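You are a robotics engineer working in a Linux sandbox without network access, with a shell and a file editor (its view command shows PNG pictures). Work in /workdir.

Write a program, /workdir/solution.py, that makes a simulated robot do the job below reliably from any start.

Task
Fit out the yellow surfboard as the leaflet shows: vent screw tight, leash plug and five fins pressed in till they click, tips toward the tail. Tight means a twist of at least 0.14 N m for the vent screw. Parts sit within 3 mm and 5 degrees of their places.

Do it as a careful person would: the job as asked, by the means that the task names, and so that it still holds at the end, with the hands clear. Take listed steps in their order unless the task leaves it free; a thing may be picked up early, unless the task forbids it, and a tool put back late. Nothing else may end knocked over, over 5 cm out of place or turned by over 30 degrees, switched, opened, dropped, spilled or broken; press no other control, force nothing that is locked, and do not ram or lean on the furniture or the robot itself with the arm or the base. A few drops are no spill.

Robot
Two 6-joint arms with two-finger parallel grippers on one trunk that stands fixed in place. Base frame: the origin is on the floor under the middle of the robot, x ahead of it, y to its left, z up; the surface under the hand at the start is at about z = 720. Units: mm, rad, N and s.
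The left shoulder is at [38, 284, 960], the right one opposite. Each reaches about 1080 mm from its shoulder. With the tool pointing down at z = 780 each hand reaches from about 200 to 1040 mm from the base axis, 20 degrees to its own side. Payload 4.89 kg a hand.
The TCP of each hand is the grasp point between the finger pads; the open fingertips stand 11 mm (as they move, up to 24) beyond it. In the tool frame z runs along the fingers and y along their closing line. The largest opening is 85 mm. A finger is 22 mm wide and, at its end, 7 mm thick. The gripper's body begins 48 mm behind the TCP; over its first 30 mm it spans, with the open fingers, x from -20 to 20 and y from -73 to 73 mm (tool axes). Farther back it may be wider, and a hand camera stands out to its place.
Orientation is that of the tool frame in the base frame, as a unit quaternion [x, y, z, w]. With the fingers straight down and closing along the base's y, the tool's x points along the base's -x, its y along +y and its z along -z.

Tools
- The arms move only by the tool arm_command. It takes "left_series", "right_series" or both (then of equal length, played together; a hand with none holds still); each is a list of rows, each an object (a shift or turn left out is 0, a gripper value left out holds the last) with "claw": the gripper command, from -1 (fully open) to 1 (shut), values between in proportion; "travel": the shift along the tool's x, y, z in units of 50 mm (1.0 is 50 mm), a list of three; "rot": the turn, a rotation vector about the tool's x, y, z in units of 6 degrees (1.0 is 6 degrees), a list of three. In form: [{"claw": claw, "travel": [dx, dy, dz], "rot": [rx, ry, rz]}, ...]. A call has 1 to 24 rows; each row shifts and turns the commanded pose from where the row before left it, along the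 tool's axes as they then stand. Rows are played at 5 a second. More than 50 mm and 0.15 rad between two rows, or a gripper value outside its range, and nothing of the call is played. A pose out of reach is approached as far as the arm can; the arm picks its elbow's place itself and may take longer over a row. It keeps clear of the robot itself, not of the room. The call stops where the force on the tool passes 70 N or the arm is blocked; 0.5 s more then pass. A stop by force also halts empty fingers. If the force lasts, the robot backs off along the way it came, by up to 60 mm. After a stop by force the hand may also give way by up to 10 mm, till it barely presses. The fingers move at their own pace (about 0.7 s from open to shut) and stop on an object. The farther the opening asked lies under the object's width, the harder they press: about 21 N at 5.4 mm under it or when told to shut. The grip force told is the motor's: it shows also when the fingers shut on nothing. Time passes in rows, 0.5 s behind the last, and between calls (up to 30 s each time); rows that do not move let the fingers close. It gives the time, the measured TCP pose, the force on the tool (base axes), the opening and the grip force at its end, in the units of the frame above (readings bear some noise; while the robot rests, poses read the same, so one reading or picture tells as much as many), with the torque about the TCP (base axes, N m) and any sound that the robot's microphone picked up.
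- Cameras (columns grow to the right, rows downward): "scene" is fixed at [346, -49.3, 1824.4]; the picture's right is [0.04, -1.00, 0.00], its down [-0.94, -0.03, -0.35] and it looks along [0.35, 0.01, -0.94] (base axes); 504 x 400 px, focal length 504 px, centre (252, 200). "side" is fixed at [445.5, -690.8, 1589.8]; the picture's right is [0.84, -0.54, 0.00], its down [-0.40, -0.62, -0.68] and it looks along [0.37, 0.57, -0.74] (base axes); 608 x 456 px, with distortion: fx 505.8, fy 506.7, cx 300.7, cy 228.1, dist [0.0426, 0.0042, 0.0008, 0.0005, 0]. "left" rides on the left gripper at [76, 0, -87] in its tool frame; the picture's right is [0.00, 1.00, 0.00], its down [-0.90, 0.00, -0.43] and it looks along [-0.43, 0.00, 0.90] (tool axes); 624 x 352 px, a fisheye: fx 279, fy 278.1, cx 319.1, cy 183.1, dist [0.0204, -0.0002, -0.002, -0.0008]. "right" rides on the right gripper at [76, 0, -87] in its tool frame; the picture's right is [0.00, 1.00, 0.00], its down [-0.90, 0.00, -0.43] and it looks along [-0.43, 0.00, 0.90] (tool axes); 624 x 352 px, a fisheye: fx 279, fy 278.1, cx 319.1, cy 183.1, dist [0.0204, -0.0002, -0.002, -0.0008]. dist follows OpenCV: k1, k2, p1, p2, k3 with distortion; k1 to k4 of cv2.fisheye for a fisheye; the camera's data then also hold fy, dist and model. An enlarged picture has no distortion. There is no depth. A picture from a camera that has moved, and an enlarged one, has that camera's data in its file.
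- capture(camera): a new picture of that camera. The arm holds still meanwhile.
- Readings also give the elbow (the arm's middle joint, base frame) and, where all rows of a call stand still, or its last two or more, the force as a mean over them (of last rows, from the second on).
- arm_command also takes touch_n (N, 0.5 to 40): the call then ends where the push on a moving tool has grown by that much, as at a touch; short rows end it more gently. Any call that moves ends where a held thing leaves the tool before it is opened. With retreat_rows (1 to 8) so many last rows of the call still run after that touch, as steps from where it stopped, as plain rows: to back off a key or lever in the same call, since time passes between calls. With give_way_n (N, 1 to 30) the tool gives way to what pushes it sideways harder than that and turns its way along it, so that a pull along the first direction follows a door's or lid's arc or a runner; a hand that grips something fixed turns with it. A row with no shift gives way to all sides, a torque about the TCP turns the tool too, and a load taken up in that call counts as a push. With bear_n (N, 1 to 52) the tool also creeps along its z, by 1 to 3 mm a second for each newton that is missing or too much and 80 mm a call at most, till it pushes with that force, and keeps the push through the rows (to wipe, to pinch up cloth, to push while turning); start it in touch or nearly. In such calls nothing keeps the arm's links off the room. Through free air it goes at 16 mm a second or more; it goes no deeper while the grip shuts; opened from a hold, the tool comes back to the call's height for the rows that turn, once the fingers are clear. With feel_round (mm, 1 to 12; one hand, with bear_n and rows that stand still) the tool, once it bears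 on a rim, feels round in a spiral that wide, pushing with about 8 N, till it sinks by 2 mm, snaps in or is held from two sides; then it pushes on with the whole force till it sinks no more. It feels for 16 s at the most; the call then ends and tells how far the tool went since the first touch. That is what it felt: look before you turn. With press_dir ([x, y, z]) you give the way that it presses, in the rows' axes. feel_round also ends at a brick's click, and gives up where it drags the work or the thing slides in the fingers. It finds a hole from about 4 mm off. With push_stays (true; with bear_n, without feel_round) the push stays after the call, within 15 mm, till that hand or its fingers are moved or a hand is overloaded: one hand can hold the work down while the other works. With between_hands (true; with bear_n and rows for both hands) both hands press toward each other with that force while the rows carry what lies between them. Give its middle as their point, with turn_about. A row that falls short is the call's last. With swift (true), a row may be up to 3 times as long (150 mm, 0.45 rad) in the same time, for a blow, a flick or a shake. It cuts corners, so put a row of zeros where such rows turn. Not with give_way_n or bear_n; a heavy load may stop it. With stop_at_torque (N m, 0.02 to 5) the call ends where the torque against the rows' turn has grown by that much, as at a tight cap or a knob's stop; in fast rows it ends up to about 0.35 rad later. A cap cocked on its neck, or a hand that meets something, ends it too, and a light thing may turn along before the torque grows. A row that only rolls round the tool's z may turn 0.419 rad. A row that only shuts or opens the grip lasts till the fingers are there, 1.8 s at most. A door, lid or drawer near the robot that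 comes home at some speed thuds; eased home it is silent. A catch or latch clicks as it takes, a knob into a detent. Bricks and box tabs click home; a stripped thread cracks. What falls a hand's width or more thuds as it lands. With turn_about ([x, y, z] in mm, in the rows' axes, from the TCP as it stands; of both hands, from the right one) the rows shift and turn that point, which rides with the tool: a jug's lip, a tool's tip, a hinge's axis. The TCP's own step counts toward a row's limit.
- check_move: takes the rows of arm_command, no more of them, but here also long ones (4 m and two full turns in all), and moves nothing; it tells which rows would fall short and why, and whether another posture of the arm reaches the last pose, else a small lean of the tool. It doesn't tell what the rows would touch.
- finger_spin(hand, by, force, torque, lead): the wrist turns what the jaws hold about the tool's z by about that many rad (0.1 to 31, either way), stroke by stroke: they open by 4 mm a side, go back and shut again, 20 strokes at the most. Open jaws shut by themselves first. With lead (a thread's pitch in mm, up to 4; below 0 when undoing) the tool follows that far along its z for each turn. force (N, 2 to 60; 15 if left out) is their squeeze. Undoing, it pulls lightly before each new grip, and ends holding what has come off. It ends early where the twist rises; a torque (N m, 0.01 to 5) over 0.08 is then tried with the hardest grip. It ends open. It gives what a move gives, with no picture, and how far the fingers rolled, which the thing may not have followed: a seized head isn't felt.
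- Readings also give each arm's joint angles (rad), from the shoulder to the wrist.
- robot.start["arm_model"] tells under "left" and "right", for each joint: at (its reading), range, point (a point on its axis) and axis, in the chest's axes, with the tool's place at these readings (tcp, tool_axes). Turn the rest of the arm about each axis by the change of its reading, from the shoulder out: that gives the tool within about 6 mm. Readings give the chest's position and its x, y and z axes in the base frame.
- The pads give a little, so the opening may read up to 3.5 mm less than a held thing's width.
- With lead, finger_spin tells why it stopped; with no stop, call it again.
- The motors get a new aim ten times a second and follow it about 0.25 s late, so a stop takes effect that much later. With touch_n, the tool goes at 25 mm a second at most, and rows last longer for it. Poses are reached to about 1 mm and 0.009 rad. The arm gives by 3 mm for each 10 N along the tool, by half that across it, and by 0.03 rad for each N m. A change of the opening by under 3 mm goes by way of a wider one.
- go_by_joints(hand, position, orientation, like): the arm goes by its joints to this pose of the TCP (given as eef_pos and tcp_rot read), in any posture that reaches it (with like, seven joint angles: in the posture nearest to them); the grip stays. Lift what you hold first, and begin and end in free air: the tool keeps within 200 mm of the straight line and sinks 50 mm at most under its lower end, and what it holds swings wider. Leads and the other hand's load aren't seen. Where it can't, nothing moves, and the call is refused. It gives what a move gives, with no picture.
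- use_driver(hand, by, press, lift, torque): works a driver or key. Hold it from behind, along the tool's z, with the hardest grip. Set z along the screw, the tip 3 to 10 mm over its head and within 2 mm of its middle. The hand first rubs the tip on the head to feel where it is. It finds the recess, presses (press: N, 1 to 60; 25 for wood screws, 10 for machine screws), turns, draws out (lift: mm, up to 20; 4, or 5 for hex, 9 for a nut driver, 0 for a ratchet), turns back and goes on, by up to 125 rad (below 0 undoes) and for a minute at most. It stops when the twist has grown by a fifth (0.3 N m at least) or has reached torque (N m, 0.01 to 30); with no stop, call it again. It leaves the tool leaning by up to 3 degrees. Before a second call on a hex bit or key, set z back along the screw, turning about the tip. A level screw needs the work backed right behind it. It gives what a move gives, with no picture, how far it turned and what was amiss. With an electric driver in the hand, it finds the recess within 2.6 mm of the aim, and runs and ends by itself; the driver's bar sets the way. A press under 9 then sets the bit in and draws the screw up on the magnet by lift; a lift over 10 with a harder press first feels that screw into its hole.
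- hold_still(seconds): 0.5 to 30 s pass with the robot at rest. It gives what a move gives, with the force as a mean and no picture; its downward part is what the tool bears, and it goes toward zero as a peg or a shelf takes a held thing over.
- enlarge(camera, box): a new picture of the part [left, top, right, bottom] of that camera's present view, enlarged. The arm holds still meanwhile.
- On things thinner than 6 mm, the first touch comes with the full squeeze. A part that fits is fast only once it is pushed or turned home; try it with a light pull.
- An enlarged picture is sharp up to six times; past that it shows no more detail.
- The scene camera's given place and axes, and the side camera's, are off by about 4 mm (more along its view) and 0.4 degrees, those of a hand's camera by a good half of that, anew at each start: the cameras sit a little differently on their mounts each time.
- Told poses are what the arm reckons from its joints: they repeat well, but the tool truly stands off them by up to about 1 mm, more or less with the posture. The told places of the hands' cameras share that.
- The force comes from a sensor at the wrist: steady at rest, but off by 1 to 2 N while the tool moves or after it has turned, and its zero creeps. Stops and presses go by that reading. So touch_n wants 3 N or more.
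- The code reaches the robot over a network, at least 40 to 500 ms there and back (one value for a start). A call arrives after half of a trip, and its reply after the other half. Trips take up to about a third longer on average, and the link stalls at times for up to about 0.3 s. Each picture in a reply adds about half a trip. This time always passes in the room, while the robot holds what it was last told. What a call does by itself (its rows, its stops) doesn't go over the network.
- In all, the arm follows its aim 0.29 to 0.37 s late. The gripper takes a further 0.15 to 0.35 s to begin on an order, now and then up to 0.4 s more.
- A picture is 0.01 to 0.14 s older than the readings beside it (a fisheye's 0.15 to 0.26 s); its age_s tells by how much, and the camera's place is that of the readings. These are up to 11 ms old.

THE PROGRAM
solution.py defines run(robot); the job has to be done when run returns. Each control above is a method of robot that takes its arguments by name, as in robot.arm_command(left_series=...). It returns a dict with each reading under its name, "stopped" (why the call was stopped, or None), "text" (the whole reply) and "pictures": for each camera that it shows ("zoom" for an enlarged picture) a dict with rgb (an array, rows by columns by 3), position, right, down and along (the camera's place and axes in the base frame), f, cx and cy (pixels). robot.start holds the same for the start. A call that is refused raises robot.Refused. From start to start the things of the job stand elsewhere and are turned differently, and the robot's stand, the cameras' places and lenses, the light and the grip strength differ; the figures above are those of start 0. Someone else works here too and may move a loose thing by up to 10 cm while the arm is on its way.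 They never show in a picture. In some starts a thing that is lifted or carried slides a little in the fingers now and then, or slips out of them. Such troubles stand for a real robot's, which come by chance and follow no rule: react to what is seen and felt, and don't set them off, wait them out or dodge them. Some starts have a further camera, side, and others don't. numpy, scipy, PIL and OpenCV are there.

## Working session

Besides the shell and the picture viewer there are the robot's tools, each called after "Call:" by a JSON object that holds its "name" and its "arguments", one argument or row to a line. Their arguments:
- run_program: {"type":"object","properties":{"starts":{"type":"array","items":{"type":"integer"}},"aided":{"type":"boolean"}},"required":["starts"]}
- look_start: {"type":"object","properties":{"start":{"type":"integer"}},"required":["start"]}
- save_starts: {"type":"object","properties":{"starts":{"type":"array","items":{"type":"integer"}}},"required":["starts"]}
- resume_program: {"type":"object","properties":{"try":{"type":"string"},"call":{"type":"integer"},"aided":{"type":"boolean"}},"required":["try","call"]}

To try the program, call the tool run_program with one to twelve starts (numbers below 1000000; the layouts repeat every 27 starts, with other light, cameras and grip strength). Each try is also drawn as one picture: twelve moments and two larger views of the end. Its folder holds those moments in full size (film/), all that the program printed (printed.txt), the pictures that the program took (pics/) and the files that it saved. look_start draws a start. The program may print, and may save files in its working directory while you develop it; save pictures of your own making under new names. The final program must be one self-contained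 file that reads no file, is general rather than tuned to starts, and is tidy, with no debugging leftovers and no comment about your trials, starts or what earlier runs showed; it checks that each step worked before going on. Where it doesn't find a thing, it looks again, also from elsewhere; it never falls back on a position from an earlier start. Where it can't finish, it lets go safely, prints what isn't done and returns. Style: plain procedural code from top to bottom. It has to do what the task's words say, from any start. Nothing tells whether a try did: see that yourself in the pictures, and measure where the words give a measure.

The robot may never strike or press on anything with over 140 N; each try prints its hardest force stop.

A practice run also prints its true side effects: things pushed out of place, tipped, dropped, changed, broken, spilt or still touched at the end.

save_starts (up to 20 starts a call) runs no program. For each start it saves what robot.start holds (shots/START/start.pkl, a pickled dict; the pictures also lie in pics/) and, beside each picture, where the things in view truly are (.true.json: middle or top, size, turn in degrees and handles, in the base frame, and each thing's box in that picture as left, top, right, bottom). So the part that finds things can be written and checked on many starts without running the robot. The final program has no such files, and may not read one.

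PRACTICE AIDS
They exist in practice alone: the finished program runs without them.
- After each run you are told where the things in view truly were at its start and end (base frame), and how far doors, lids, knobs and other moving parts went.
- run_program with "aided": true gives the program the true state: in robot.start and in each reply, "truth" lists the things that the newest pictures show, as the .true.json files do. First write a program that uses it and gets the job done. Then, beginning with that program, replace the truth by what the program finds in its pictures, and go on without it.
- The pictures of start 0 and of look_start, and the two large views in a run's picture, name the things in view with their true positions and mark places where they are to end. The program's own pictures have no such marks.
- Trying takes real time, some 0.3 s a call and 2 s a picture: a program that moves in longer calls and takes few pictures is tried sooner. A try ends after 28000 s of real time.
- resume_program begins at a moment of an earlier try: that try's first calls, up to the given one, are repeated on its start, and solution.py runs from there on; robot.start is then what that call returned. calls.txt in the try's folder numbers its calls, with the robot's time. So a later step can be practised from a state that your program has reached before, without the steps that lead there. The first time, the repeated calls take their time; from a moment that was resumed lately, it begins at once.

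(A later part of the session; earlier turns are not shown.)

View /workdir/dev/m1.png

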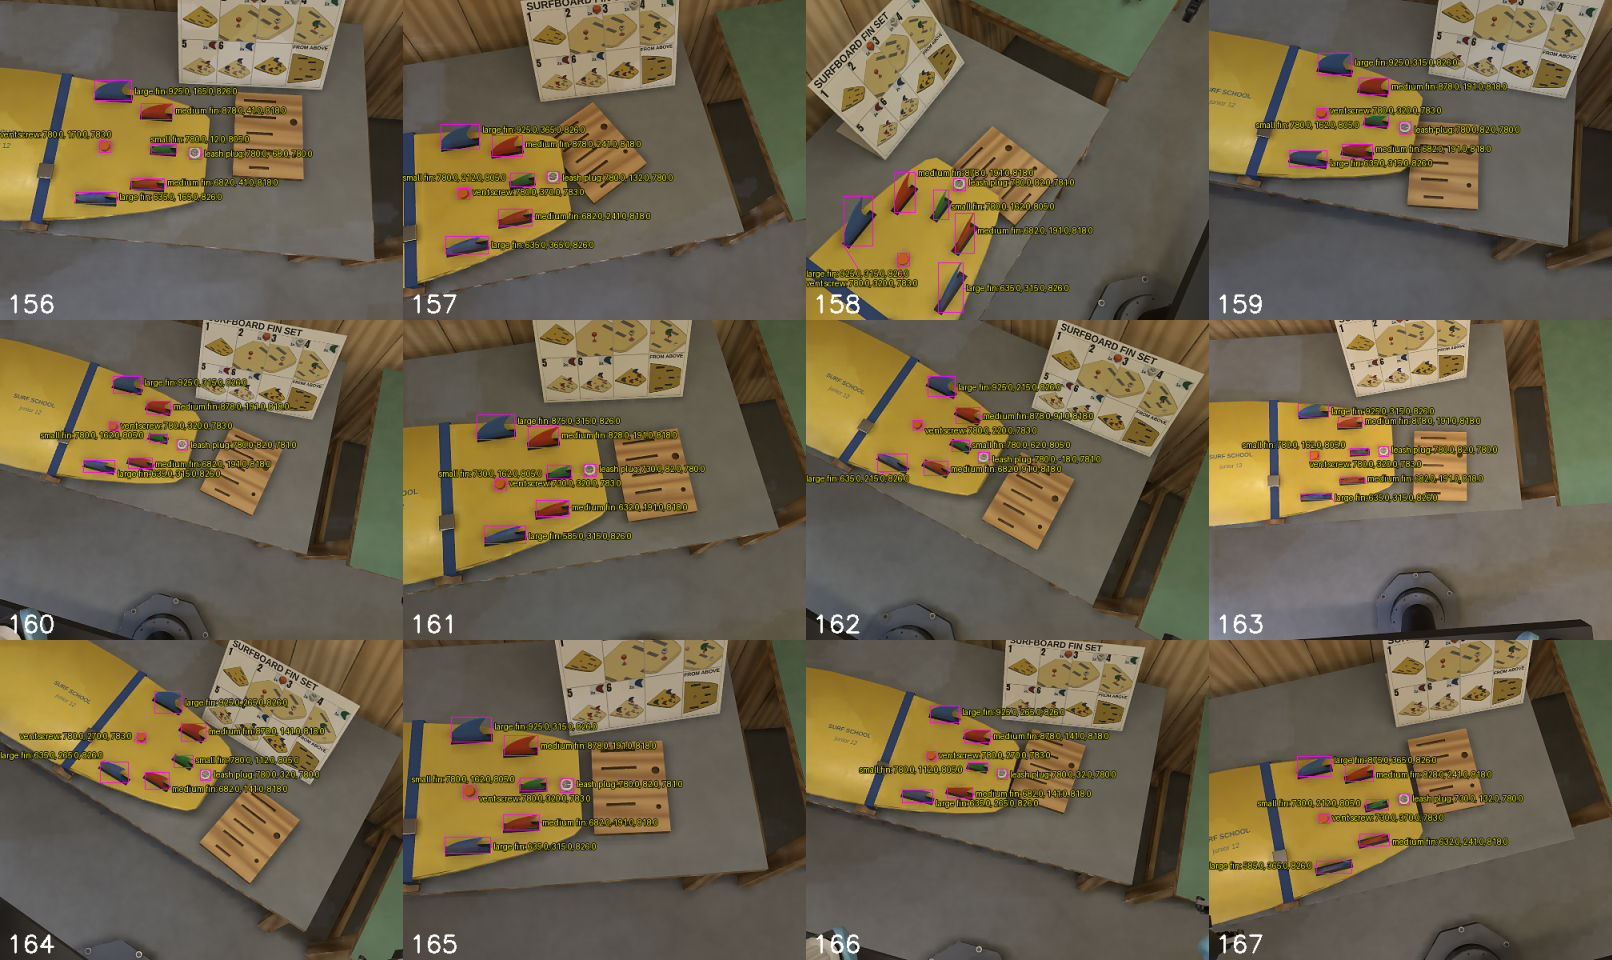

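```bash
cd /workdir/runs; for d in 028_start*; do echo -n "${d#*start}: snaps $(grep -c 'heard: snap' $d/log.txt) other-sounds $(grep -oE 'heard: [a-z]+' $d/log.txt | grep -v snap | tr '\n' ' ') | "; grep " spin " $d/log.txt | tail -1 | sed -E 's/.*clicks [0-9]+ //' | cut -c1-210; done; sed -n 80,112p 029_start161/calls.txt | tr '\n' ';'; echo; ls 029_start161/pics | tr '\n' ' ' | sed 's/[0-9]*_[a-z]*\.json //g' | cut -c1-900
```

```text
144: snaps 6 other-sounds  | ['fingers rolled: 3.159', 'strokes: 4', 'stopped: the twist at the wrist rose to the torque asked for']
145: snaps 6 other-sounds  | ['fingers rolled: 3.543', 'strokes: 4', 'stopped: the twist at the wrist rose to the torque asked for']
146: snaps 6 other-sounds  | ['fingers rolled: 3.508', 'strokes: 4', 'stopped: the twist at the wrist rose to the torque asked for']
147: snaps 6 other-sounds  | ['fingers rolled: 3.159', 'strokes: 4', 'stopped: the twist at the wrist rose to the torque asked for']
148: snaps 6 other-sounds  | ['fingers rolled: 3.176', 'strokes: 4', 'stopped: the twist at the wrist rose to the torque asked for']
149: snaps 6 other-sounds  | ['fingers rolled: 3.491', 'strokes: 4', 'stopped: the twist at the wrist rose to the torque asked for']
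150: snaps 6 other-sounds  | ['fingers rolled: 3.491', 'strokes: 4', 'stopped: the twist at the wrist rose to the torque asked for']
151: snaps 6 other-sounds  | ['fingers rolled: 2.251', 'strokes: 3', 'stopped: the twist at the wrist rose to the torque asked for']
152: snaps 6 other-sounds  | ['fingers rolled: 3.176', 'strokes: 4', 'stopped: the twist at the wrist rose to the torque asked for']
153: snaps 6 other-sounds  | ['fingers rolled: 3.176', 'strokes: 4', 'stopped: the twist at the wrist rose to the torque asked for']
154: snaps 6 other-sounds  | ['fingers rolled: 3.491', 'strokes: 4', 'stopped: the twist at the wrist rose to the torque asked for']
155: snaps 6 other-sounds heard: thud  | ['fingers rolled: 3.508', 'strokes: 4', 'stopped: the twist at the wrist rose to the torque asked for']
80 349.3 s arm_command;81 350.9 s arm_command;82 350.9 s enlarge;83 351.1 s enlarge;84 357.6 s arm_command;85 357.7 s enlarge;86 360.6 s arm_command;87 360.6 s enlarge;88 364.8 s arm_command;89 367.1 s arm_command;90 367.2 s enlarge;91 368.6 s arm_command;92 371.1 s arm_command;93 372.8 s arm_command;94 374.4 s arm_command;95 376.0 s arm_command;96 378.4 s arm_command;97 378.4 s enlarge;98 381.6 s arm_command;99 381.7 s enlarge;100 387.3 s arm_command;101 391.6 s arm_command;102 391.6 s capture;103 394.9 s arm_command;104 395.0 s enlarge;105 398.2 s arm_command;106 398.2 s enlarge;107 402.1 s arm_command;108 404.6 s arm_command;109 404.6 s enlarge;110 406.0 s arm_command;111 408.3 s arm_command;112 410.3 s arm_command;
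000_left.png 000_right.png 000_scene.png 000_side.png 004_scene.png 007_left.png 009_left.png 012_left.png 014_left.png 020_right.png 022_right.png 025_right.png 027_right.png 033_zoom.png 035_zoom.png 038_scene.png 040_zoom.png 043_zoom.png 046_scene.png 049_zoom.png 051_zoom.png 058_zoom.png 074_zoom.png 077_zoom.png 080_zoom.png 090_zoom.png 091_zoom.png 094_zoom.png 095_zoom.png 106_zoom.png 107_zoom.png 109_zoom.png 111_zoom.png 115_zoom.png 122_zoom.png 124_zoom.png 128_scene.png 130_zoom.png 132_zoom.png 135_zoom.png 143_zoom.png 144_zoom.png 148_zoom.png 149_zoom.png 157_zoom.png 158_zoom.png 161_zoom.png 163_zoom.png 167_zoom.png 174_zoom.png 175_zoom.png 177_zoom.png 178_zoom.png 186_zoom.png 187_zoom.png 190_zoom.png 199_zoom.png 200_zoom.png 202_zoom.png 203_zoom.png 210_zoom.png 211_zoom.png 216_zoom.png 223_zoom.png 224_zoom.png 226_zoom.png 227_zoom.png 233_zoom.png 234_zo
```

```bash
cd /workdir/runs/029_start161/pics; python3 - <<'EOF'
import cv2,numpy as np
ims=[]
for n in ('109_zoom','111_zoom','115_zoom','122_zoom','124_zoom','128_scene','130_zoom','135_zoom'):
    I=cv2.imread(n+'.png'); k=340/max(I.shape[:2]); I=cv2.resize(I,None,fx=k,fy=k,interpolation=cv2.INTER_AREA)
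    O=np.zeros((340,340,3),np.uint8); O[:I.shape[0],:I.shape[1]]=I; cv2.putText(O,n,(5,20),0,.6,(255,255,255),2); ims.append(O)
cv2.imwrite('/workdir/dev/m1.png',np.vstack([np.hstack(ims[:4]),np.hstack(ims[4:])]))
EOF
```

```text
(no output)
```

View /workdir/dev/m1.png

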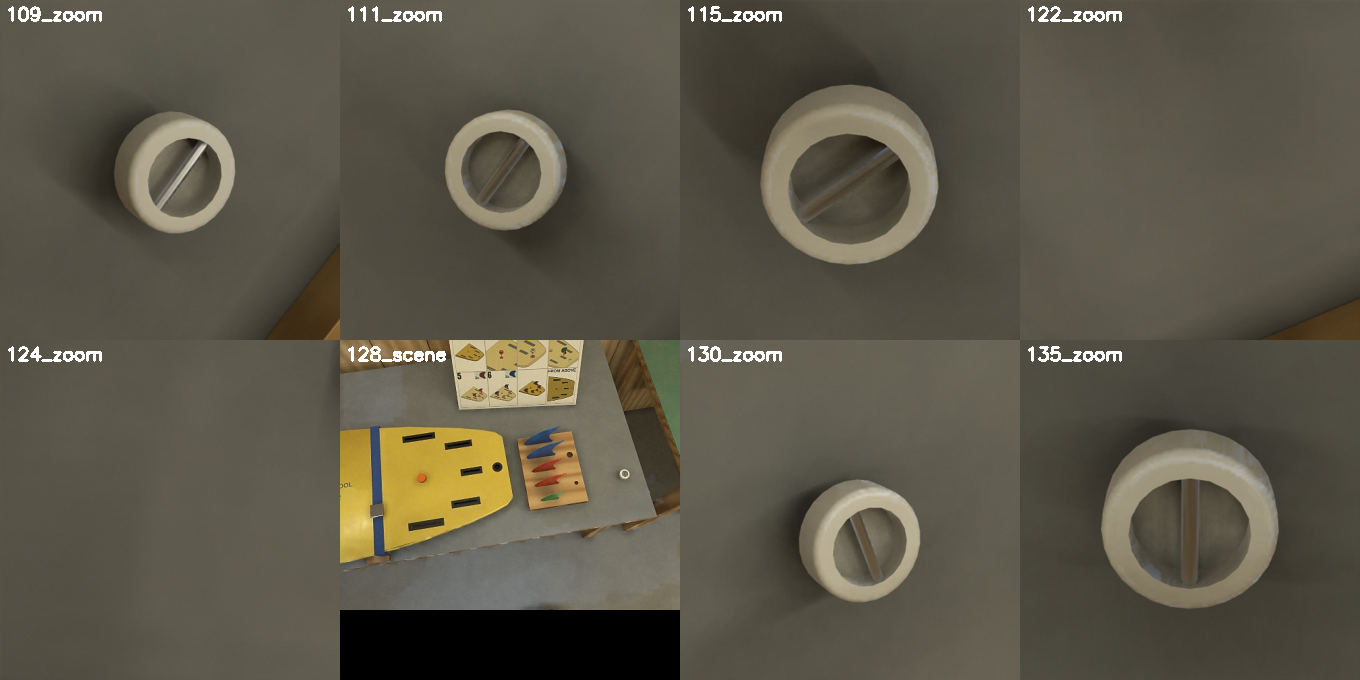

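Call:
{"name": "run_program", "arguments": {
  "starts": [168,169,170,171,172,173,174,175,176,177,178,179]
}}

```text
start 168: the program ran to its end; ended at 580 s after 215 calls; force stops 0; side effects: none; picture: runs/030_start168/film.png
truly, at the start (base frame, mm): large fin middle [931.0, -128.0, 786.0], turned -97.0 degrees; large fin middle [882.0, -123.0, 786.0], turned -97.0 degrees; medium fin middle [832.0, -116.0, 777.0], turned -97.0 degrees; medium fin middle [782.0, -110.0, 777.0], turned -97.0 degrees; small fin middle [733.0, -103.0, 765.0], turned -97.0 degrees; leash plug middle [651.0, -129.0, 732.0], turned 84.0 degrees; vent screw middle [551.0, -241.0, 732.0], turned -28.0 degrees; fin holder middle [830.0, -137.0, 731.0], turned -97.0 degrees
truly, at the end (base frame, mm): large fin middle [585.0, 315.0, 826.0], turned -90.0 degrees; large fin middle [875.0, 315.0, 826.0], turned -90.0 degrees; medium fin middle [632.0, 191.0, 818.0], turned -90.0 degrees; medium fin middle [828.0, 191.0, 818.0], turned -90.0 degrees; small fin middle [730.0, 162.0, 805.0], turned -90.0 degrees; leash plug middle [730.0, 82.0, 780.0], turned 90.0 degrees; vent screw middle [730.0, 320.0, 783.0], turned -42.0 degrees; wind scoop middle [651.0, -849.0, 775.0], turned 90.0 degrees
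The board is fitted out.

start 169: the program ran to its end; ended at 639 s after 227 calls; force stops 0; side effects: none; picture: runs/030_start169/film.png
truly, at the start (base frame, mm): large fin middle [928.0, -127.0, 786.0], turned -90.0 degrees; large fin middle [878.0, -126.0, 786.0], turned -90.0 degrees; medium fin middle [828.0, -125.0, 777.0], turned -90.0 degrees; medium fin middle [778.0, -125.0, 777.0], turned -90.0 degrees; small fin middle [728.0, -123.0, 765.0], turned -90.0 degrees; leash plug middle [803.0, -295.0, 732.0], turned -16.0 degrees; vent screw middle [674.0, -168.0, 732.0], turned -153.0 degrees; fin holder middle [828.0, -146.0, 731.0], turned -90.0 degrees
truly, at the end (base frame, mm): large fin middle [685.0, 265.0, 826.0], turned -90.0 degrees; large fin middle [975.0, 265.0, 826.0], turned -90.0 degrees; medium fin middle [732.0, 141.0, 818.0], turned -90.0 degrees; medium fin middle [928.0, 141.0, 818.0], turned -90.0 degrees; small fin middle [830.0, 112.0, 805.0], turned -90.0 degrees; leash plug middle [830.0, 32.0, 780.0], turned -90.0 degrees; vent screw middle [830.0, 270.0, 783.0], turned -168.0 degrees
Setback: the large fin left the fingers.
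The board is fitted out.

start 170: the program ran to its end; ended at 602 s after 229 calls; force stops 0; side effects: none; picture: runs/030_start170/film.png
truly, at the start (base frame, mm): large fin middle [834.0, -54.0, 786.0], turned -77.0 degrees; large fin middle [785.0, -64.0, 786.0], turned -78.0 degrees; medium fin middle [736.0, -73.0, 777.0], turned -78.0 degrees; medium fin middle [687.0, -84.0, 777.0], turned -78.0 degrees; small fin middle [638.0, -94.0, 765.0], turned -78.0 degrees; leash plug middle [681.0, -333.0, 732.0], turned 122.0 degrees; vent screw middle [950.0, -175.0, 732.0], turned 70.0 degrees; fin holder middle [740.0, -94.0, 731.0], turned -78.0 degrees
truly, at the end (base frame, mm): large fin middle [635.0, 265.0, 826.0], turned -90.0 degrees; large fin middle [925.0, 265.0, 826.0], turned -90.0 degrees; medium fin middle [682.0, 141.0, 818.0], turned -90.0 degrees; medium fin middle [878.0, 141.0, 818.0], turned -90.0 degrees; small fin middle [780.0, 112.0, 805.0], turned -90.0 degrees; leash plug middle [780.0, 32.0, 780.0], turned 89.0 degrees; vent screw middle [780.0, 270.0, 783.0], turned 146.0 degrees
The board is fitted out.

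start 171: the program ran to its end; ended at 692 s after 246 calls; force stops 0; side effects: none; picture: runs/030_start171/film.png
truly, at the start (base frame, mm): large fin middle [895.0, -135.0, 786.0], turned -69.0 degrees; large fin middle [848.0, -153.0, 786.0], turned -69.0 degrees; medium fin middle [801.0, -171.0, 777.0], turned -69.0 degrees; medium fin middle [755.0, -189.0, 777.0], turned -69.0 degrees; small fin middle [708.0, -206.0, 765.0], turned -69.0 degrees; leash plug middle [1023.0, -187.0, 732.0], turned 176.0 degrees; vent screw middle [617.0, -199.0, 732.0], turned -180.0 degrees; fin holder middle [809.0, -190.0, 731.0], turned -69.0 degrees
truly, at the end (base frame, mm): large fin middle [685.0, 215.0, 826.0], turned -90.0 degrees; large fin middle [975.0, 215.0, 826.0], turned -90.0 degrees; medium fin middle [732.0, 91.0, 818.0], turned -90.0 degrees; medium fin middle [928.0, 91.0, 818.0], turned -90.0 degrees; small fin middle [830.0, 62.0, 805.0], turned -90.0 degrees; leash plug middle [830.0, -18.0, 781.0], turned 91.0 degrees; vent screw middle [830.0, 220.0, 783.0], turned 132.0 degrees
The board is fitted out.

start 172: the program ran to its end; ended at 666 s after 240 calls; force stops 0; side effects: none; picture: runs/030_start172/film.png
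truly, at the start (base frame, mm): large fin middle [858.0, -203.0, 786.0], turned -106.0 degrees; large fin middle [810.0, -189.0, 786.0], turned -106.0 degrees; medium fin middle [763.0, -175.0, 777.0], turned -106.0 degrees; medium fin middle [715.0, -161.0, 777.0], turned -106.0 degrees; small fin middle [667.0, -146.0, 765.0], turned -106.0 degrees; leash plug middle [884.0, 15.0, 732.0], turned -27.0 degrees; vent screw middle [620.0, -318.0, 732.0], turned 158.0 degrees; fin holder middle [757.0, -195.0, 731.0], turned -106.0 degrees
truly, at the end (base frame, mm): large fin middle [585.0, 265.0, 826.0], turned -90.0 degrees; large fin middle [875.0, 265.0, 826.0], turned -89.0 degrees; medium fin middle [632.0, 141.0, 818.0], turned -90.0 degrees; medium fin middle [828.0, 141.0, 818.0], turned -89.0 degrees; small fin middle [730.0, 112.0, 805.0], turned -90.0 degrees; leash plug middle [730.0, 32.0, 780.0], turned -90.0 degrees; vent screw middle [730.0, 270.0, 783.0], turned -145.0 degrees
Setback: the vent screw is not where it was seen.
The board is fitted out.

start 173: the program ran to its end; ended at 652 s after 246 calls; force stops 0; side effects: none; picture: runs/030_start173/film.png
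truly, at the start (base frame, mm): large fin middle [847.0, -90.0, 786.0], turned -74.0 degrees; large fin middle [799.0, -104.0, 786.0], turned -74.0 degrees; medium fin middle [750.0, -116.0, 777.0], turned -74.0 degrees; medium fin middle [702.0, -130.0, 777.0], turned -74.0 degrees; small fin middle [654.0, -143.0, 765.0], turned -74.0 degrees; leash plug middle [655.0, -345.0, 732.0], turned 42.0 degrees; vent screw middle [970.0, -119.0, 732.0], turned -52.0 degrees; fin holder middle [756.0, -136.0, 731.0], turned -74.0 degrees
truly, at the end (base frame, mm): large fin middle [635.0, 265.0, 826.0], turned -90.0 degrees; large fin middle [925.0, 265.0, 826.0], turned -90.0 degrees; medium fin middle [682.0, 141.0, 818.0], turned -90.0 degrees; medium fin middle [878.0, 141.0, 818.0], turned -90.0 degrees; small fin middle [780.0, 112.0, 805.0], turned -90.0 degrees; leash plug middle [780.0, 32.0, 781.0], turned -90.0 degrees; vent screw middle [780.0, 270.0, 783.0], turned 146.0 degrees
Setback: the vent screw left the fingers.
Setback: the vent screw left the fingers.
Setback: the right hand was stopped: stopped in row 1 (right hand): the held thing left the tool; the commanded pose is now the measured one.
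The board is fitted out.

start 174: the program ran to its end; ended at 612 s after 224 calls; force stops 0; side effects: none; picture: runs/030_start174/film.png
truly, at the start (base frame, mm): large fin middle [834.0, -242.0, 786.0], turned -75.0 degrees; large fin middle [786.0, -255.0, 786.0], turned -75.0 degrees; medium fin middle [738.0, -267.0, 777.0], turned -75.0 degrees; medium fin middle [689.0, -280.0, 777.0], turned -75.0 degrees; small fin middle [641.0, -292.0, 765.0], turned -75.0 degrees; leash plug middle [915.0, -254.0, 732.0], turned 87.0 degrees; vent screw middle [768.0, -121.0, 732.0], turned 70.0 degrees; fin holder middle [743.0, -287.0, 731.0], turned -75.0 degrees
truly, at the end (base frame, mm): large fin middle [635.0, 165.0, 826.0], turned -90.0 degrees; large fin middle [925.0, 165.0, 826.0], turned -90.0 degrees; medium fin middle [682.0, 41.0, 818.0], turned -90.0 degrees; medium fin middle [878.0, 41.0, 818.0], turned -90.0 degrees; small fin middle [780.0, 12.0, 805.0], turned -90.0 degrees; leash plug middle [780.0, -68.0, 780.0], turned 89.0 degrees; vent screw middle [780.0, 170.0, 783.0], turned 157.0 degrees
Setback: no clear way for the left hand.
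Setback: the large fin does not find its socket.
The board is fitted out.

start 175: the program ran to its end; ended at 806 s after 286 calls; force stops 0; side effects: none; picture: runs/030_start175/film.png
truly, at the start (base frame, mm): large fin middle [893.0, -210.0, 786.0], turned -87.0 degrees; large fin middle [843.0, -212.0, 786.0], turned -87.0 degrees; medium fin middle [793.0, -214.0, 777.0], turned -87.0 degrees; medium fin middle [743.0, -216.0, 777.0], turned -87.0 degrees; small fin middle [693.0, -217.0, 765.0], turned -87.0 degrees; leash plug middle [946.0, -76.0, 732.0], turned 111.0 degrees; vent screw middle [613.0, -55.0, 732.0], turned -164.0 degrees
truly, at the end (base frame, mm): large fin middle [635.0, 215.0, 826.0], turned -90.0 degrees; large fin middle [925.0, 215.0, 826.0], turned -90.0 degrees; medium fin middle [682.0, 91.0, 818.0], turned -90.0 degrees; medium fin middle [878.0, 91.0, 818.0], turned -90.0 degrees; small fin middle [780.0, 62.0, 805.0], turned -90.0 degrees; leash plug middle [780.0, -18.0, 781.0], turned -89.0 degrees; vent screw middle [780.0, 220.0, 783.0], turned 160.0 degrees
Setback: the vent screw left the fingers.
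Setback: the small fin sits badly in the fingers.
The board is fitted out.

start 176: the program ran to its end; ended at 887 s after 307 calls; force stops 0; side effects: none; picture: runs/030_start176/film.png
truly, at the start (base frame, mm): large fin middle [804.0, -87.0, 786.0], turned -85.0 degrees; large fin middle [754.0, -91.0, 786.0], turned -85.0 degrees; medium fin middle [704.0, -94.0, 777.0], turned -85.0 degrees; medium fin middle [655.0, -98.0, 777.0], turned -85.0 degrees; small fin middle [605.0, -102.0, 765.0], turned -85.0 degrees; leash plug middle [882.0, -143.0, 732.0], turned -10.0 degrees; vent screw middle [764.0, -272.0, 732.0], turned 166.0 degrees; fin holder middle [706.0, -115.0, 731.0], turned -85.0 degrees
truly, at the end (base frame, mm): large fin middle [635.0, 265.0, 826.0], turned -90.0 degrees; large fin middle [925.0, 265.0, 826.0], turned -90.0 degrees; medium fin middle [682.0, 141.0, 818.0], turned -90.0 degrees; medium fin middle [878.0, 141.0, 818.0], turned -90.0 degrees; small fin middle [780.0, 112.0, 805.0], turned -90.0 degrees; leash plug middle [780.0, 32.0, 780.0], turned -90.0 degrees; vent screw middle [780.0, 270.0, 783.0], turned 73.0 degrees
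Setback: the vent screw left the fingers.
Setback: the left hand was stopped: stopped in row 1 (left hand): the held thing left the tool; the commanded pose is now the measured one.
Setback: the large fin left the fingers.
Setback: the large fin left the fingers.
The board is fitted out.

start 177: the program ran to its end; ended at 772 s after 282 calls; force stops 0; side effects: none; picture: runs/030_start177/film.png
truly, at the start (base frame, mm): large fin middle [858.0, -63.0, 786.0], turned -94.0 degrees; large fin middle [808.0, -59.0, 786.0], turned -94.0 degrees; medium fin middle [758.0, -54.0, 777.0], turned -94.0 degrees; medium fin middle [709.0, -50.0, 777.0], turned -94.0 degrees; small fin middle [659.0, -46.0, 765.0], turned -94.0 degrees; leash plug middle [744.0, -244.0, 732.0], turned 61.0 degrees; vent screw middle [938.0, -170.0, 732.0], turned 158.0 degrees; fin holder middle [757.0, -75.0, 731.0], turned -94.0 degrees
truly, at the end (base frame, mm): large fin middle [585.0, 315.0, 826.0], turned -90.0 degrees; large fin middle [875.0, 315.0, 826.0], turned -90.0 degrees; medium fin middle [632.0, 191.0, 818.0], turned -90.0 degrees; medium fin middle [828.0, 191.0, 818.0], turned -90.0 degrees; small fin middle [730.0, 162.0, 805.0], turned -91.0 degrees; leash plug middle [730.0, 82.0, 781.0], turned 91.0 degrees; vent screw middle [730.0, 320.0, 783.0], turned -139.0 degrees; wind scoop middle [651.0, -849.0, 775.0], turned 90.0 degrees
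Setback: the small fin left the fingers.
Setback: the small fin left the fingers.
The board is fitted out.

start 178: the program ran to its end; ended at 734 s after 233 calls; force stops 0; side effects: none; picture: runs/030_start178/film.png
truly, at the start (base frame, mm): large fin middle [898.0, -139.0, 786.0], turned -103.0 degrees; large fin middle [849.0, -128.0, 786.0], turned -103.0 degrees; medium fin middle [800.0, -117.0, 777.0], turned -103.0 degrees; medium fin middle [751.0, -106.0, 777.0], turned -103.0 degrees; small fin middle [703.0, -94.0, 765.0], turned -103.0 degrees; leash plug middle [618.0, -7.0, 732.0], turned 75.0 degrees; vent screw middle [884.0, 41.0, 732.0], turned -163.0 degrees; fin holder middle [796.0, -137.0, 731.0], turned -103.0 degrees
truly, at the end (base frame, mm): large fin middle [585.0, 315.0, 826.0], turned -90.0 degrees; large fin middle [875.0, 315.0, 826.0], turned -90.0 degrees; medium fin middle [632.0, 191.0, 818.0], turned -90.0 degrees; medium fin middle [828.0, 191.0, 818.0], turned -90.0 degrees; small fin middle [730.0, 162.0, 805.0], turned -90.0 degrees; leash plug middle [730.0, 82.0, 780.0], turned 91.0 degrees; vent screw middle [730.0, 320.0, 783.0], turned -85.0 degrees; wind scoop middle [651.0, -849.0, 775.0], turned 90.0 degrees
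Setback: the fingers missed the leash plug.
The board is fitted out.

start 179: the program ran to its end; ended at 669 s after 229 calls; force stops 0; side effects: none; picture: runs/030_start179/film.png
truly, at the start (base frame, mm): large fin middle [826.0, -110.0, 786.0], turned -93.0 degrees; large fin middle [777.0, -107.0, 786.0], turned -93.0 degrees; medium fin middle [727.0, -104.0, 777.0], turned -93.0 degrees; medium fin middle [677.0, -101.0, 777.0], turned -93.0 degrees; small fin middle [627.0, -98.0, 765.0], turned -93.0 degrees; leash plug middle [705.0, -276.0, 732.0], turned 86.0 degrees; vent screw middle [851.0, -284.0, 732.0], turned 175.0 degrees; fin holder middle [726.0, -124.0, 731.0], turned -93.0 degrees
truly, at the end (base frame, mm): large fin middle [635.0, 265.0, 826.0], turned -90.0 degrees; large fin middle [925.0, 265.0, 826.0], turned -90.0 degrees; medium fin middle [682.0, 141.0, 818.0], turned -90.0 degrees; medium fin middle [878.0, 141.0, 818.0], turned -90.0 degrees; small fin middle [780.0, 112.0, 805.0], turned -90.0 degrees; leash plug middle [780.0, 32.0, 780.0], turned 90.0 degrees; vent screw middle [780.0, 270.0, 783.0], turned 105.0 degrees
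The board is fitted out.
```

Call:
{"name": "run_program", "arguments": {
  "starts": [180,181,182,183,184,185,186,187,188,189,190,191]
}}

```text
start 180: the program ran to its end; ended at 712 s after 263 calls; force stops 0; side effects: none; picture: runs/031_start180/film.png
truly, at the start (base frame, mm): large fin middle [963.0, -157.0, 786.0], turned -110.0 degrees; large fin middle [916.0, -139.0, 786.0], turned -110.0 degrees; medium fin middle [870.0, -121.0, 777.0], turned -110.0 degrees; medium fin middle [823.0, -103.0, 777.0], turned -110.0 degrees; small fin middle [776.0, -85.0, 765.0], turned -110.0 degrees; leash plug middle [590.0, 32.0, 732.0], turned -9.0 degrees; vent screw middle [609.0, -133.0, 732.0], turned 142.0 degrees
truly, at the end (base frame, mm): large fin middle [635.0, 265.0, 826.0], turned -90.0 degrees; large fin middle [925.0, 265.0, 826.0], turned -90.0 degrees; medium fin middle [682.0, 141.0, 818.0], turned -90.0 degrees; medium fin middle [878.0, 141.0, 818.0], turned -90.0 degrees; small fin middle [780.0, 112.0, 805.0], turned -90.0 degrees; leash plug middle [780.0, 32.0, 780.0], turned -90.0 degrees; vent screw middle [780.0, 270.0, 783.0], turned 151.0 degrees
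The board is fitted out.

start 181: the program ran to its end; ended at 747 s after 241 calls; force stops 0; side effects: none; picture: runs/031_start181/film.png
truly, at the start (base frame, mm): large fin middle [870.0, -180.0, 786.0], turned -90.0 degrees; large fin middle [820.0, -180.0, 786.0], turned -90.0 degrees; medium fin middle [770.0, -179.0, 777.0], turned -90.0 degrees; medium fin middle [720.0, -179.0, 777.0], turned -90.0 degrees; small fin middle [670.0, -178.0, 765.0], turned -90.0 degrees; leash plug middle [775.0, -72.0, 732.0], turned 8.0 degrees; vent screw middle [601.0, -219.0, 732.0], turned 126.0 degrees
truly, at the end (base frame, mm): large fin middle [635.0, 215.0, 826.0], turned -90.0 degrees; large fin middle [925.0, 215.0, 826.0], turned -90.0 degrees; medium fin middle [682.0, 91.0, 818.0], turned -90.0 degrees; medium fin middle [878.0, 91.0, 818.0], turned -90.0 degrees; small fin middle [780.0, 62.0, 805.0], turned -90.0 degrees; leash plug middle [780.0, -18.0, 781.0], turned -90.0 degrees; vent screw middle [780.0, 220.0, 783.0], turned 113.0 degrees
Setback: the small fin left the fingers.
The board is fitted out.

start 182: the program ran to its end; ended at 674 s after 237 calls; force stops 0; side effects: none; picture: runs/031_start182/film.png
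truly, at the start (base frame, mm): large fin middle [920.0, -180.0, 786.0], turned -90.0 degrees; large fin middle [870.0, -180.0, 786.0], turned -90.0 degrees; medium fin middle [820.0, -179.0, 777.0], turned -90.0 degrees; medium fin middle [770.0, -179.0, 777.0], turned -90.0 degrees; small fin middle [720.0, -178.0, 765.0], turned -90.0 degrees; leash plug middle [833.0, -82.0, 736.0], turned -14.0 degrees; vent screw middle [655.0, -49.0, 732.0], turned 129.0 degrees
truly, at the end (base frame, mm): large fin middle [685.0, 215.0, 826.0], turned -90.0 degrees; large fin middle [975.0, 215.0, 826.0], turned -90.0 degrees; medium fin middle [732.0, 91.0, 818.0], turned -90.0 degrees; medium fin middle [928.0, 91.0, 818.0], turned -90.0 degrees; small fin middle [830.0, 62.0, 805.0], turned -90.0 degrees; leash plug middle [830.0, -18.0, 780.0], turned -90.0 degrees; vent screw middle [830.0, 220.0, 783.0], turned 146.0 degrees
Setback: the leash plug left the fingers.
The board is fitted out.

start 183: the program ran to its end; ended at 720 s after 246 calls; force stops 0; side effects: none; picture: runs/031_start183/film.png
truly, at the start (base frame, mm): large fin middle [968.0, -243.0, 786.0], turned -89.0 degrees; large fin middle [918.0, -244.0, 786.0], turned -89.0 degrees; medium fin middle [868.0, -245.0, 777.0], turned -89.0 degrees; medium fin middle [818.0, -246.0, 777.0], turned -89.0 degrees; small fin middle [768.0, -246.0, 765.0], turned -89.0 degrees; leash plug middle [633.0, -84.0, 732.0], turned -117.0 degrees; vent screw middle [704.0, -311.0, 732.0], turned -123.0 degrees
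truly, at the end (base frame, mm): large fin middle [635.0, 165.0, 826.0], turned -90.0 degrees; large fin middle [925.0, 165.0, 826.0], turned -90.0 degrees; medium fin middle [682.0, 41.0, 818.0], turned -90.0 degrees; medium fin middle [878.0, 41.0, 818.0], turned -90.0 degrees; small fin middle [780.0, 12.0, 805.0], turned -90.0 degrees; leash plug middle [780.0, -68.0, 781.0], turned -89.0 degrees; vent screw middle [780.0, 170.0, 783.0], turned -177.0 degrees
The board is fitted out.

start 184: the program ran to its end; ended at 692 s after 235 calls; force stops 0; side effects: none; picture: runs/031_start184/film.png
truly, at the start (base frame, mm): large fin middle [935.0, 73.0, 786.0], turned -63.0 degrees; large fin middle [890.0, 50.0, 786.0], turned -63.0 degrees; medium fin middle [845.0, 28.0, 777.0], turned -63.0 degrees; medium fin middle [801.0, 5.0, 777.0], turned -63.0 degrees; small fin middle [756.0, -17.0, 765.0], turned -63.0 degrees; leash plug middle [622.0, 51.0, 732.0], turned -136.0 degrees; vent screw middle [693.0, -216.0, 732.0], turned 126.0 degrees; fin holder middle [855.0, 9.0, 731.0], turned -63.0 degrees
truly, at the end (base frame, mm): large fin middle [635.0, 365.0, 826.0], turned -90.0 degrees; large fin middle [925.0, 365.0, 826.0], turned -90.0 degrees; medium fin middle [682.0, 241.0, 818.0], turned -90.0 degrees; medium fin middle [878.0, 241.0, 818.0], turned -90.0 degrees; small fin middle [780.0, 212.0, 805.0], turned -89.0 degrees; leash plug middle [780.0, 132.0, 780.0], turned -90.0 degrees; vent screw middle [780.0, 370.0, 783.0], turned -39.0 degrees; wind scoop middle [701.0, -799.0, 775.0], turned 90.0 degrees
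Setback: the large fin does not find its socket.
The board is fitted out.

start 185: the program ran to its end; ended at 658 s after 232 calls; force stops 0; side effects: none; picture: runs/031_start185/film.png
truly, at the start (base frame, mm): large fin middle [811.0, -21.0, 786.0], turned -98.0 degrees; large fin middle [761.0, -14.0, 786.0], turned -98.0 degrees; medium fin middle [712.0, -6.0, 777.0], turned -98.0 degrees; medium fin middle [662.0, 0.0, 777.0], turned -98.0 degrees; small fin middle [613.0, 8.0, 765.0], turned -98.0 degrees; leash plug middle [598.0, -255.0, 732.0], turned -100.0 degrees; vent screw middle [892.0, -104.0, 732.0], turned 173.0 degrees; fin holder middle [709.0, -27.0, 731.0], turned -98.0 degrees
truly, at the end (base frame, mm): large fin middle [635.0, 315.0, 826.0], turned -90.0 degrees; large fin middle [925.0, 315.0, 826.0], turned -90.0 degrees; medium fin middle [682.0, 191.0, 818.0], turned -90.0 degrees; medium fin middle [878.0, 191.0, 818.0], turned -90.0 degrees; small fin middle [780.0, 162.0, 805.0], turned -90.0 degrees; leash plug middle [780.0, 82.0, 781.0], turned -90.0 degrees; vent screw middle [780.0, 320.0, 783.0], turned -163.0 degrees
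The board is fitted out.

start 186: the program ran to its end; ended at 643 s after 222 calls; force stops 0; side effects: none; picture: runs/031_start186/film.png
truly, at the start (base frame, mm): large fin middle [808.0, -10.0, 786.0], turned -83.0 degrees; large fin middle [759.0, -16.0, 786.0], turned -83.0 degrees; medium fin middle [709.0, -22.0, 777.0], turned -83.0 degrees; medium fin middle [659.0, -28.0, 777.0], turned -83.0 degrees; small fin middle [609.0, -33.0, 765.0], turned -83.0 degrees; leash plug middle [885.0, 22.0, 732.0], turned 160.0 degrees; vent screw middle [723.0, -201.0, 732.0], turned 79.0 degrees; fin holder middle [711.0, -42.0, 731.0], turned -83.0 degrees
truly, at the end (base frame, mm): large fin middle [635.0, 315.0, 826.0], turned -90.0 degrees; large fin middle [925.0, 315.0, 826.0], turned -90.0 degrees; medium fin middle [682.0, 191.0, 818.0], turned -90.0 degrees; medium fin middle [878.0, 191.0, 818.0], turned -90.0 degrees; small fin middle [780.0, 162.0, 805.0], turned -90.0 degrees; leash plug middle [780.0, 82.0, 781.0], turned 91.0 degrees; vent screw middle [780.0, 320.0, 783.0], turned -154.0 degrees
The board is fitted out.

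start 187: the program ran to its end; ended at 733 s after 241 calls; force stops 0; side effects: none; picture: runs/031_start187/film.png
truly, at the start (base frame, mm): large fin middle [866.0, -127.0, 786.0], turned -101.0 degrees; large fin middle [816.0, -118.0, 786.0], turned -101.0 degrees; medium fin middle [767.0, -108.0, 777.0], turned -101.0 degrees; medium fin middle [718.0, -99.0, 777.0], turned -101.0 degrees; small fin middle [669.0, -88.0, 765.0], turned -101.0 degrees; leash plug middle [745.0, 23.0, 733.0], turned 16.0 degrees; vent screw middle [589.0, -82.0, 732.0], turned -25.0 degrees; fin holder middle [764.0, -128.0, 731.0], turned -101.0 degrees
truly, at the end (base frame, mm): large fin middle [635.0, 315.0, 826.0], turned -90.0 degrees; large fin middle [925.0, 315.0, 826.0], turned -90.0 degrees; medium fin middle [682.0, 191.0, 818.0], turned -90.0 degrees; medium fin middle [878.0, 191.0, 818.0], turned -90.0 degrees; small fin middle [780.0, 162.0, 805.0], turned -90.0 degrees; leash plug middle [780.0, 82.0, 780.0], turned 90.0 degrees; vent screw middle [780.0, 320.0, 783.0], turned 168.0 degrees
The board is fitted out.

start 188: the program ran to its end; ended at 1259 s after 482 calls; force stops 0; side effects: fin front a on the floor; picture: runs/031_start188/film.png
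truly, at the start (base frame, mm): large fin middle [809.0, -76.0, 786.0], turned -91.0 degrees; large fin middle [759.0, -75.0, 786.0], turned -91.0 degrees; medium fin middle [709.0, -74.0, 777.0], turned -91.0 degrees; medium fin middle [659.0, -73.0, 777.0], turned -91.0 degrees; small fin middle [609.0, -72.0, 765.0], turned -91.0 degrees; leash plug middle [717.0, -268.0, 732.0], turned -177.0 degrees; vent screw middle [877.0, -39.0, 732.0], turned 168.0 degrees; fin holder middle [709.0, -95.0, 731.0], turned -91.0 degrees
truly, at the end (base frame, mm): large fin middle [134.0, -363.0, 3.0], turned -4.0 degrees; large fin middle [875.0, 315.0, 826.0], turned -90.0 degrees; medium fin middle [632.0, 191.0, 818.0], turned -90.0 degrees; medium fin middle [828.0, 191.0, 818.0], turned -90.0 degrees; small fin middle [730.0, 162.0, 805.0], turned -90.0 degrees; leash plug middle [730.0, 82.0, 780.0], turned 90.0 degrees; vent screw middle [730.0, 320.0, 783.0], turned -48.0 degrees; wind scoop middle [651.0, -849.0, 775.0], turned 90.0 degrees
Setback: the large fin left the fingers.
Setback: the large fin is nowhere to be seen.
Setback: the large fin is nowhere to be seen.
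Setback: the large fin is nowhere to be seen.
Setback: the large fin is nowhere to be seen.
Setback: the large fin is nowhere to be seen.
Setback: the large fin is nowhere to be seen.
Not done: large fin.

start 189: the program ran to its end; ended at 619 s after 224 calls; force stops 0; side effects: none; picture: runs/031_start189/film.png
truly, at the start (base frame, mm): large fin middle [840.0, -178.0, 786.0], turned -92.0 degrees; large fin middle [790.0, -177.0, 786.0], turned -92.0 degrees; medium fin middle [740.0, -175.0, 777.0], turned -92.0 degrees; medium fin middle [690.0, -174.0, 777.0], turned -92.0 degrees; small fin middle [640.0, -171.0, 765.0], turned -92.0 degrees; leash plug middle [637.0, -351.0, 732.0], turned -138.0 degrees; vent screw middle [946.0, -121.0, 732.0], turned 180.0 degrees; fin holder middle [740.0, -196.0, 731.0], turned -92.0 degrees
truly, at the end (base frame, mm): large fin middle [635.0, 215.0, 826.0], turned -90.0 degrees; large fin middle [925.0, 215.0, 826.0], turned -90.0 degrees; medium fin middle [682.0, 91.0, 818.0], turned -90.0 degrees; medium fin middle [878.0, 91.0, 818.0], turned -90.0 degrees; small fin middle [780.0, 62.0, 805.0], turned -90.0 degrees; leash plug middle [780.0, -18.0, 780.0], turned -90.0 degrees; vent screw middle [780.0, 220.0, 783.0], turned -69.0 degrees
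The board is fitted out.

start 190: the program ran to its end; ended at 676 s after 241 calls; force stops 0; side effects: none; picture: runs/031_start190/film.png
truly, at the start (base frame, mm): large fin middle [825.0, -103.0, 786.0], turned -95.0 degrees; large fin middle [775.0, -99.0, 786.0], turned -95.0 degrees; medium fin middle [725.0, -94.0, 777.0], turned -95.0 degrees; medium fin middle [675.0, -90.0, 777.0], turned -95.0 degrees; small fin middle [625.0, -84.0, 765.0], turned -95.0 degrees; leash plug middle [617.0, 48.0, 732.0], turned -71.0 degrees; vent screw middle [934.0, -127.0, 732.0], turned -52.0 degrees; fin holder middle [723.0, -114.0, 731.0], turned -95.0 degrees
truly, at the end (base frame, mm): large fin middle [635.0, 315.0, 826.0], turned -90.0 degrees; large fin middle [925.0, 315.0, 826.0], turned -90.0 degrees; medium fin middle [682.0, 191.0, 818.0], turned -90.0 degrees; medium fin middle [878.0, 191.0, 818.0], turned -90.0 degrees; small fin middle [780.0, 162.0, 805.0], turned -90.0 degrees; leash plug middle [780.0, 82.0, 781.0], turned -90.0 degrees; vent screw middle [780.0, 320.0, 783.0], turned 170.0 degrees
The board is fitted out.

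start 191: the program ran to its end; ended at 656 s after 231 calls; force stops 0; side effects: none; picture: runs/031_start191/film.png
truly, at the start (base frame, mm): large fin middle [815.0, -164.0, 786.0], turned -97.0 degrees; large fin middle [766.0, -157.0, 786.0], turned -97.0 degrees; medium fin middle [716.0, -150.0, 777.0], turned -97.0 degrees; medium fin middle [667.0, -143.0, 777.0], turned -97.0 degrees; small fin middle [617.0, -136.0, 765.0], turned -97.0 degrees; leash plug middle [617.0, 55.0, 732.0], turned -109.0 degrees; vent screw middle [888.0, -135.0, 732.0], turned -132.0 degrees; fin holder middle [714.0, -171.0, 731.0], turned -97.0 degrees
truly, at the end (base frame, mm): large fin middle [635.0, 265.0, 826.0], turned -90.0 degrees; large fin middle [925.0, 265.0, 826.0], turned -90.0 degrees; medium fin middle [682.0, 141.0, 818.0], turned -90.0 degrees; medium fin middle [878.0, 141.0, 818.0], turned -89.0 degrees; small fin middle [780.0, 112.0, 805.0], turned -90.0 degrees; leash plug middle [780.0, 32.0, 780.0], turned -90.0 degrees; vent screw middle [780.0, 270.0, 783.0], turned 179.0 degrees
The board is fitted out.
```

View /workdir/runs/031_start188/film.png

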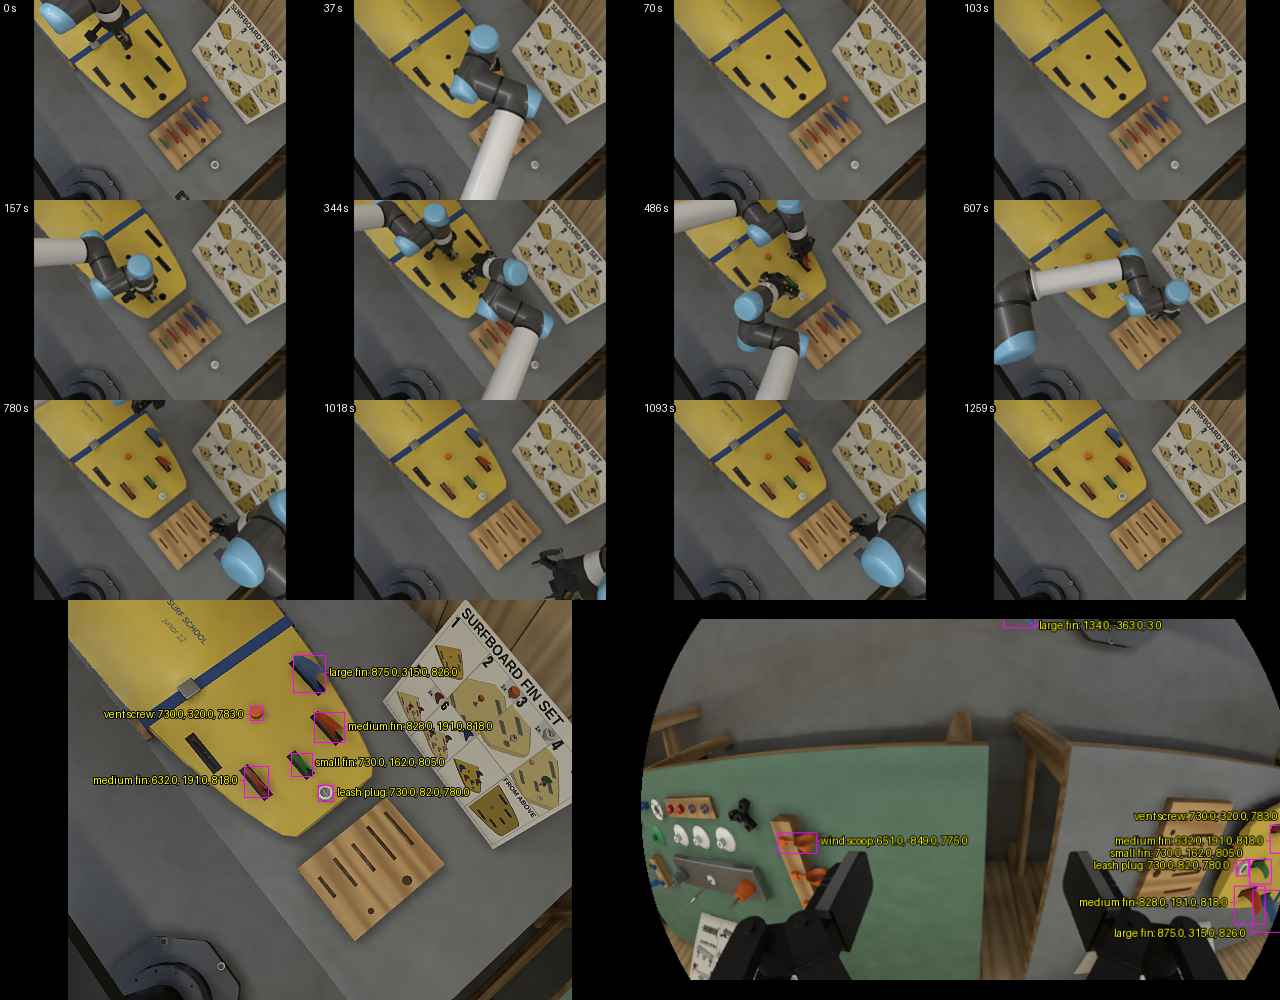

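```bash
cd /workdir/runs/031_start188; awk '$1>=195 && $1<=240' calls.txt | sed 's/ s arm_command/a/; s/ s enlarge/E/; s/ s capture/C/' | tr '\n' ';'; echo; ls pics | grep png | awk -F_ '$1>205 && $1<265' | tr '\n' ' '
```

```text
195 576.9E;196 577.2E;197 579.2a;198 579.4E;199 579.8E;200 581.5a;201 585.0a;202 586.2a;203 587.8a;204 589.4a;205 589.5E;206 589.8E;207 596.6a;208 598.8a;209 603.3a;210 603.5E;211 604.8a;212 607.2a;213 608.8a;214 610.8a;215 616.7a;216 617.7a;217 621.6a;218 621.7C;219 622.0C;220 625.9a;221 626.0C;222 628.4a;223 628.6C;224 631.9a;225 632.0E;226 635.5a;227 635.7E;228 643.5a;229 644.5a;230 650.6a;231 650.8C;232 655.0a;233 655.1C;234 658.7a;235 658.8E;236 663.2a;237 663.3E;238 667.9a;239 668.0E;240 671.0a;
213_zoom.png 214_zoom.png 217_zoom.png 227_zoom.png 228_zoom.png 230_zoom.png 231_zoom.png 237_zoom.png 238_zoom.png 242_zoom.png 251_scene.png 252_side.png 254_left.png 256_left.png 258_zoom.png 260_zoom.png 264_right.png 
```

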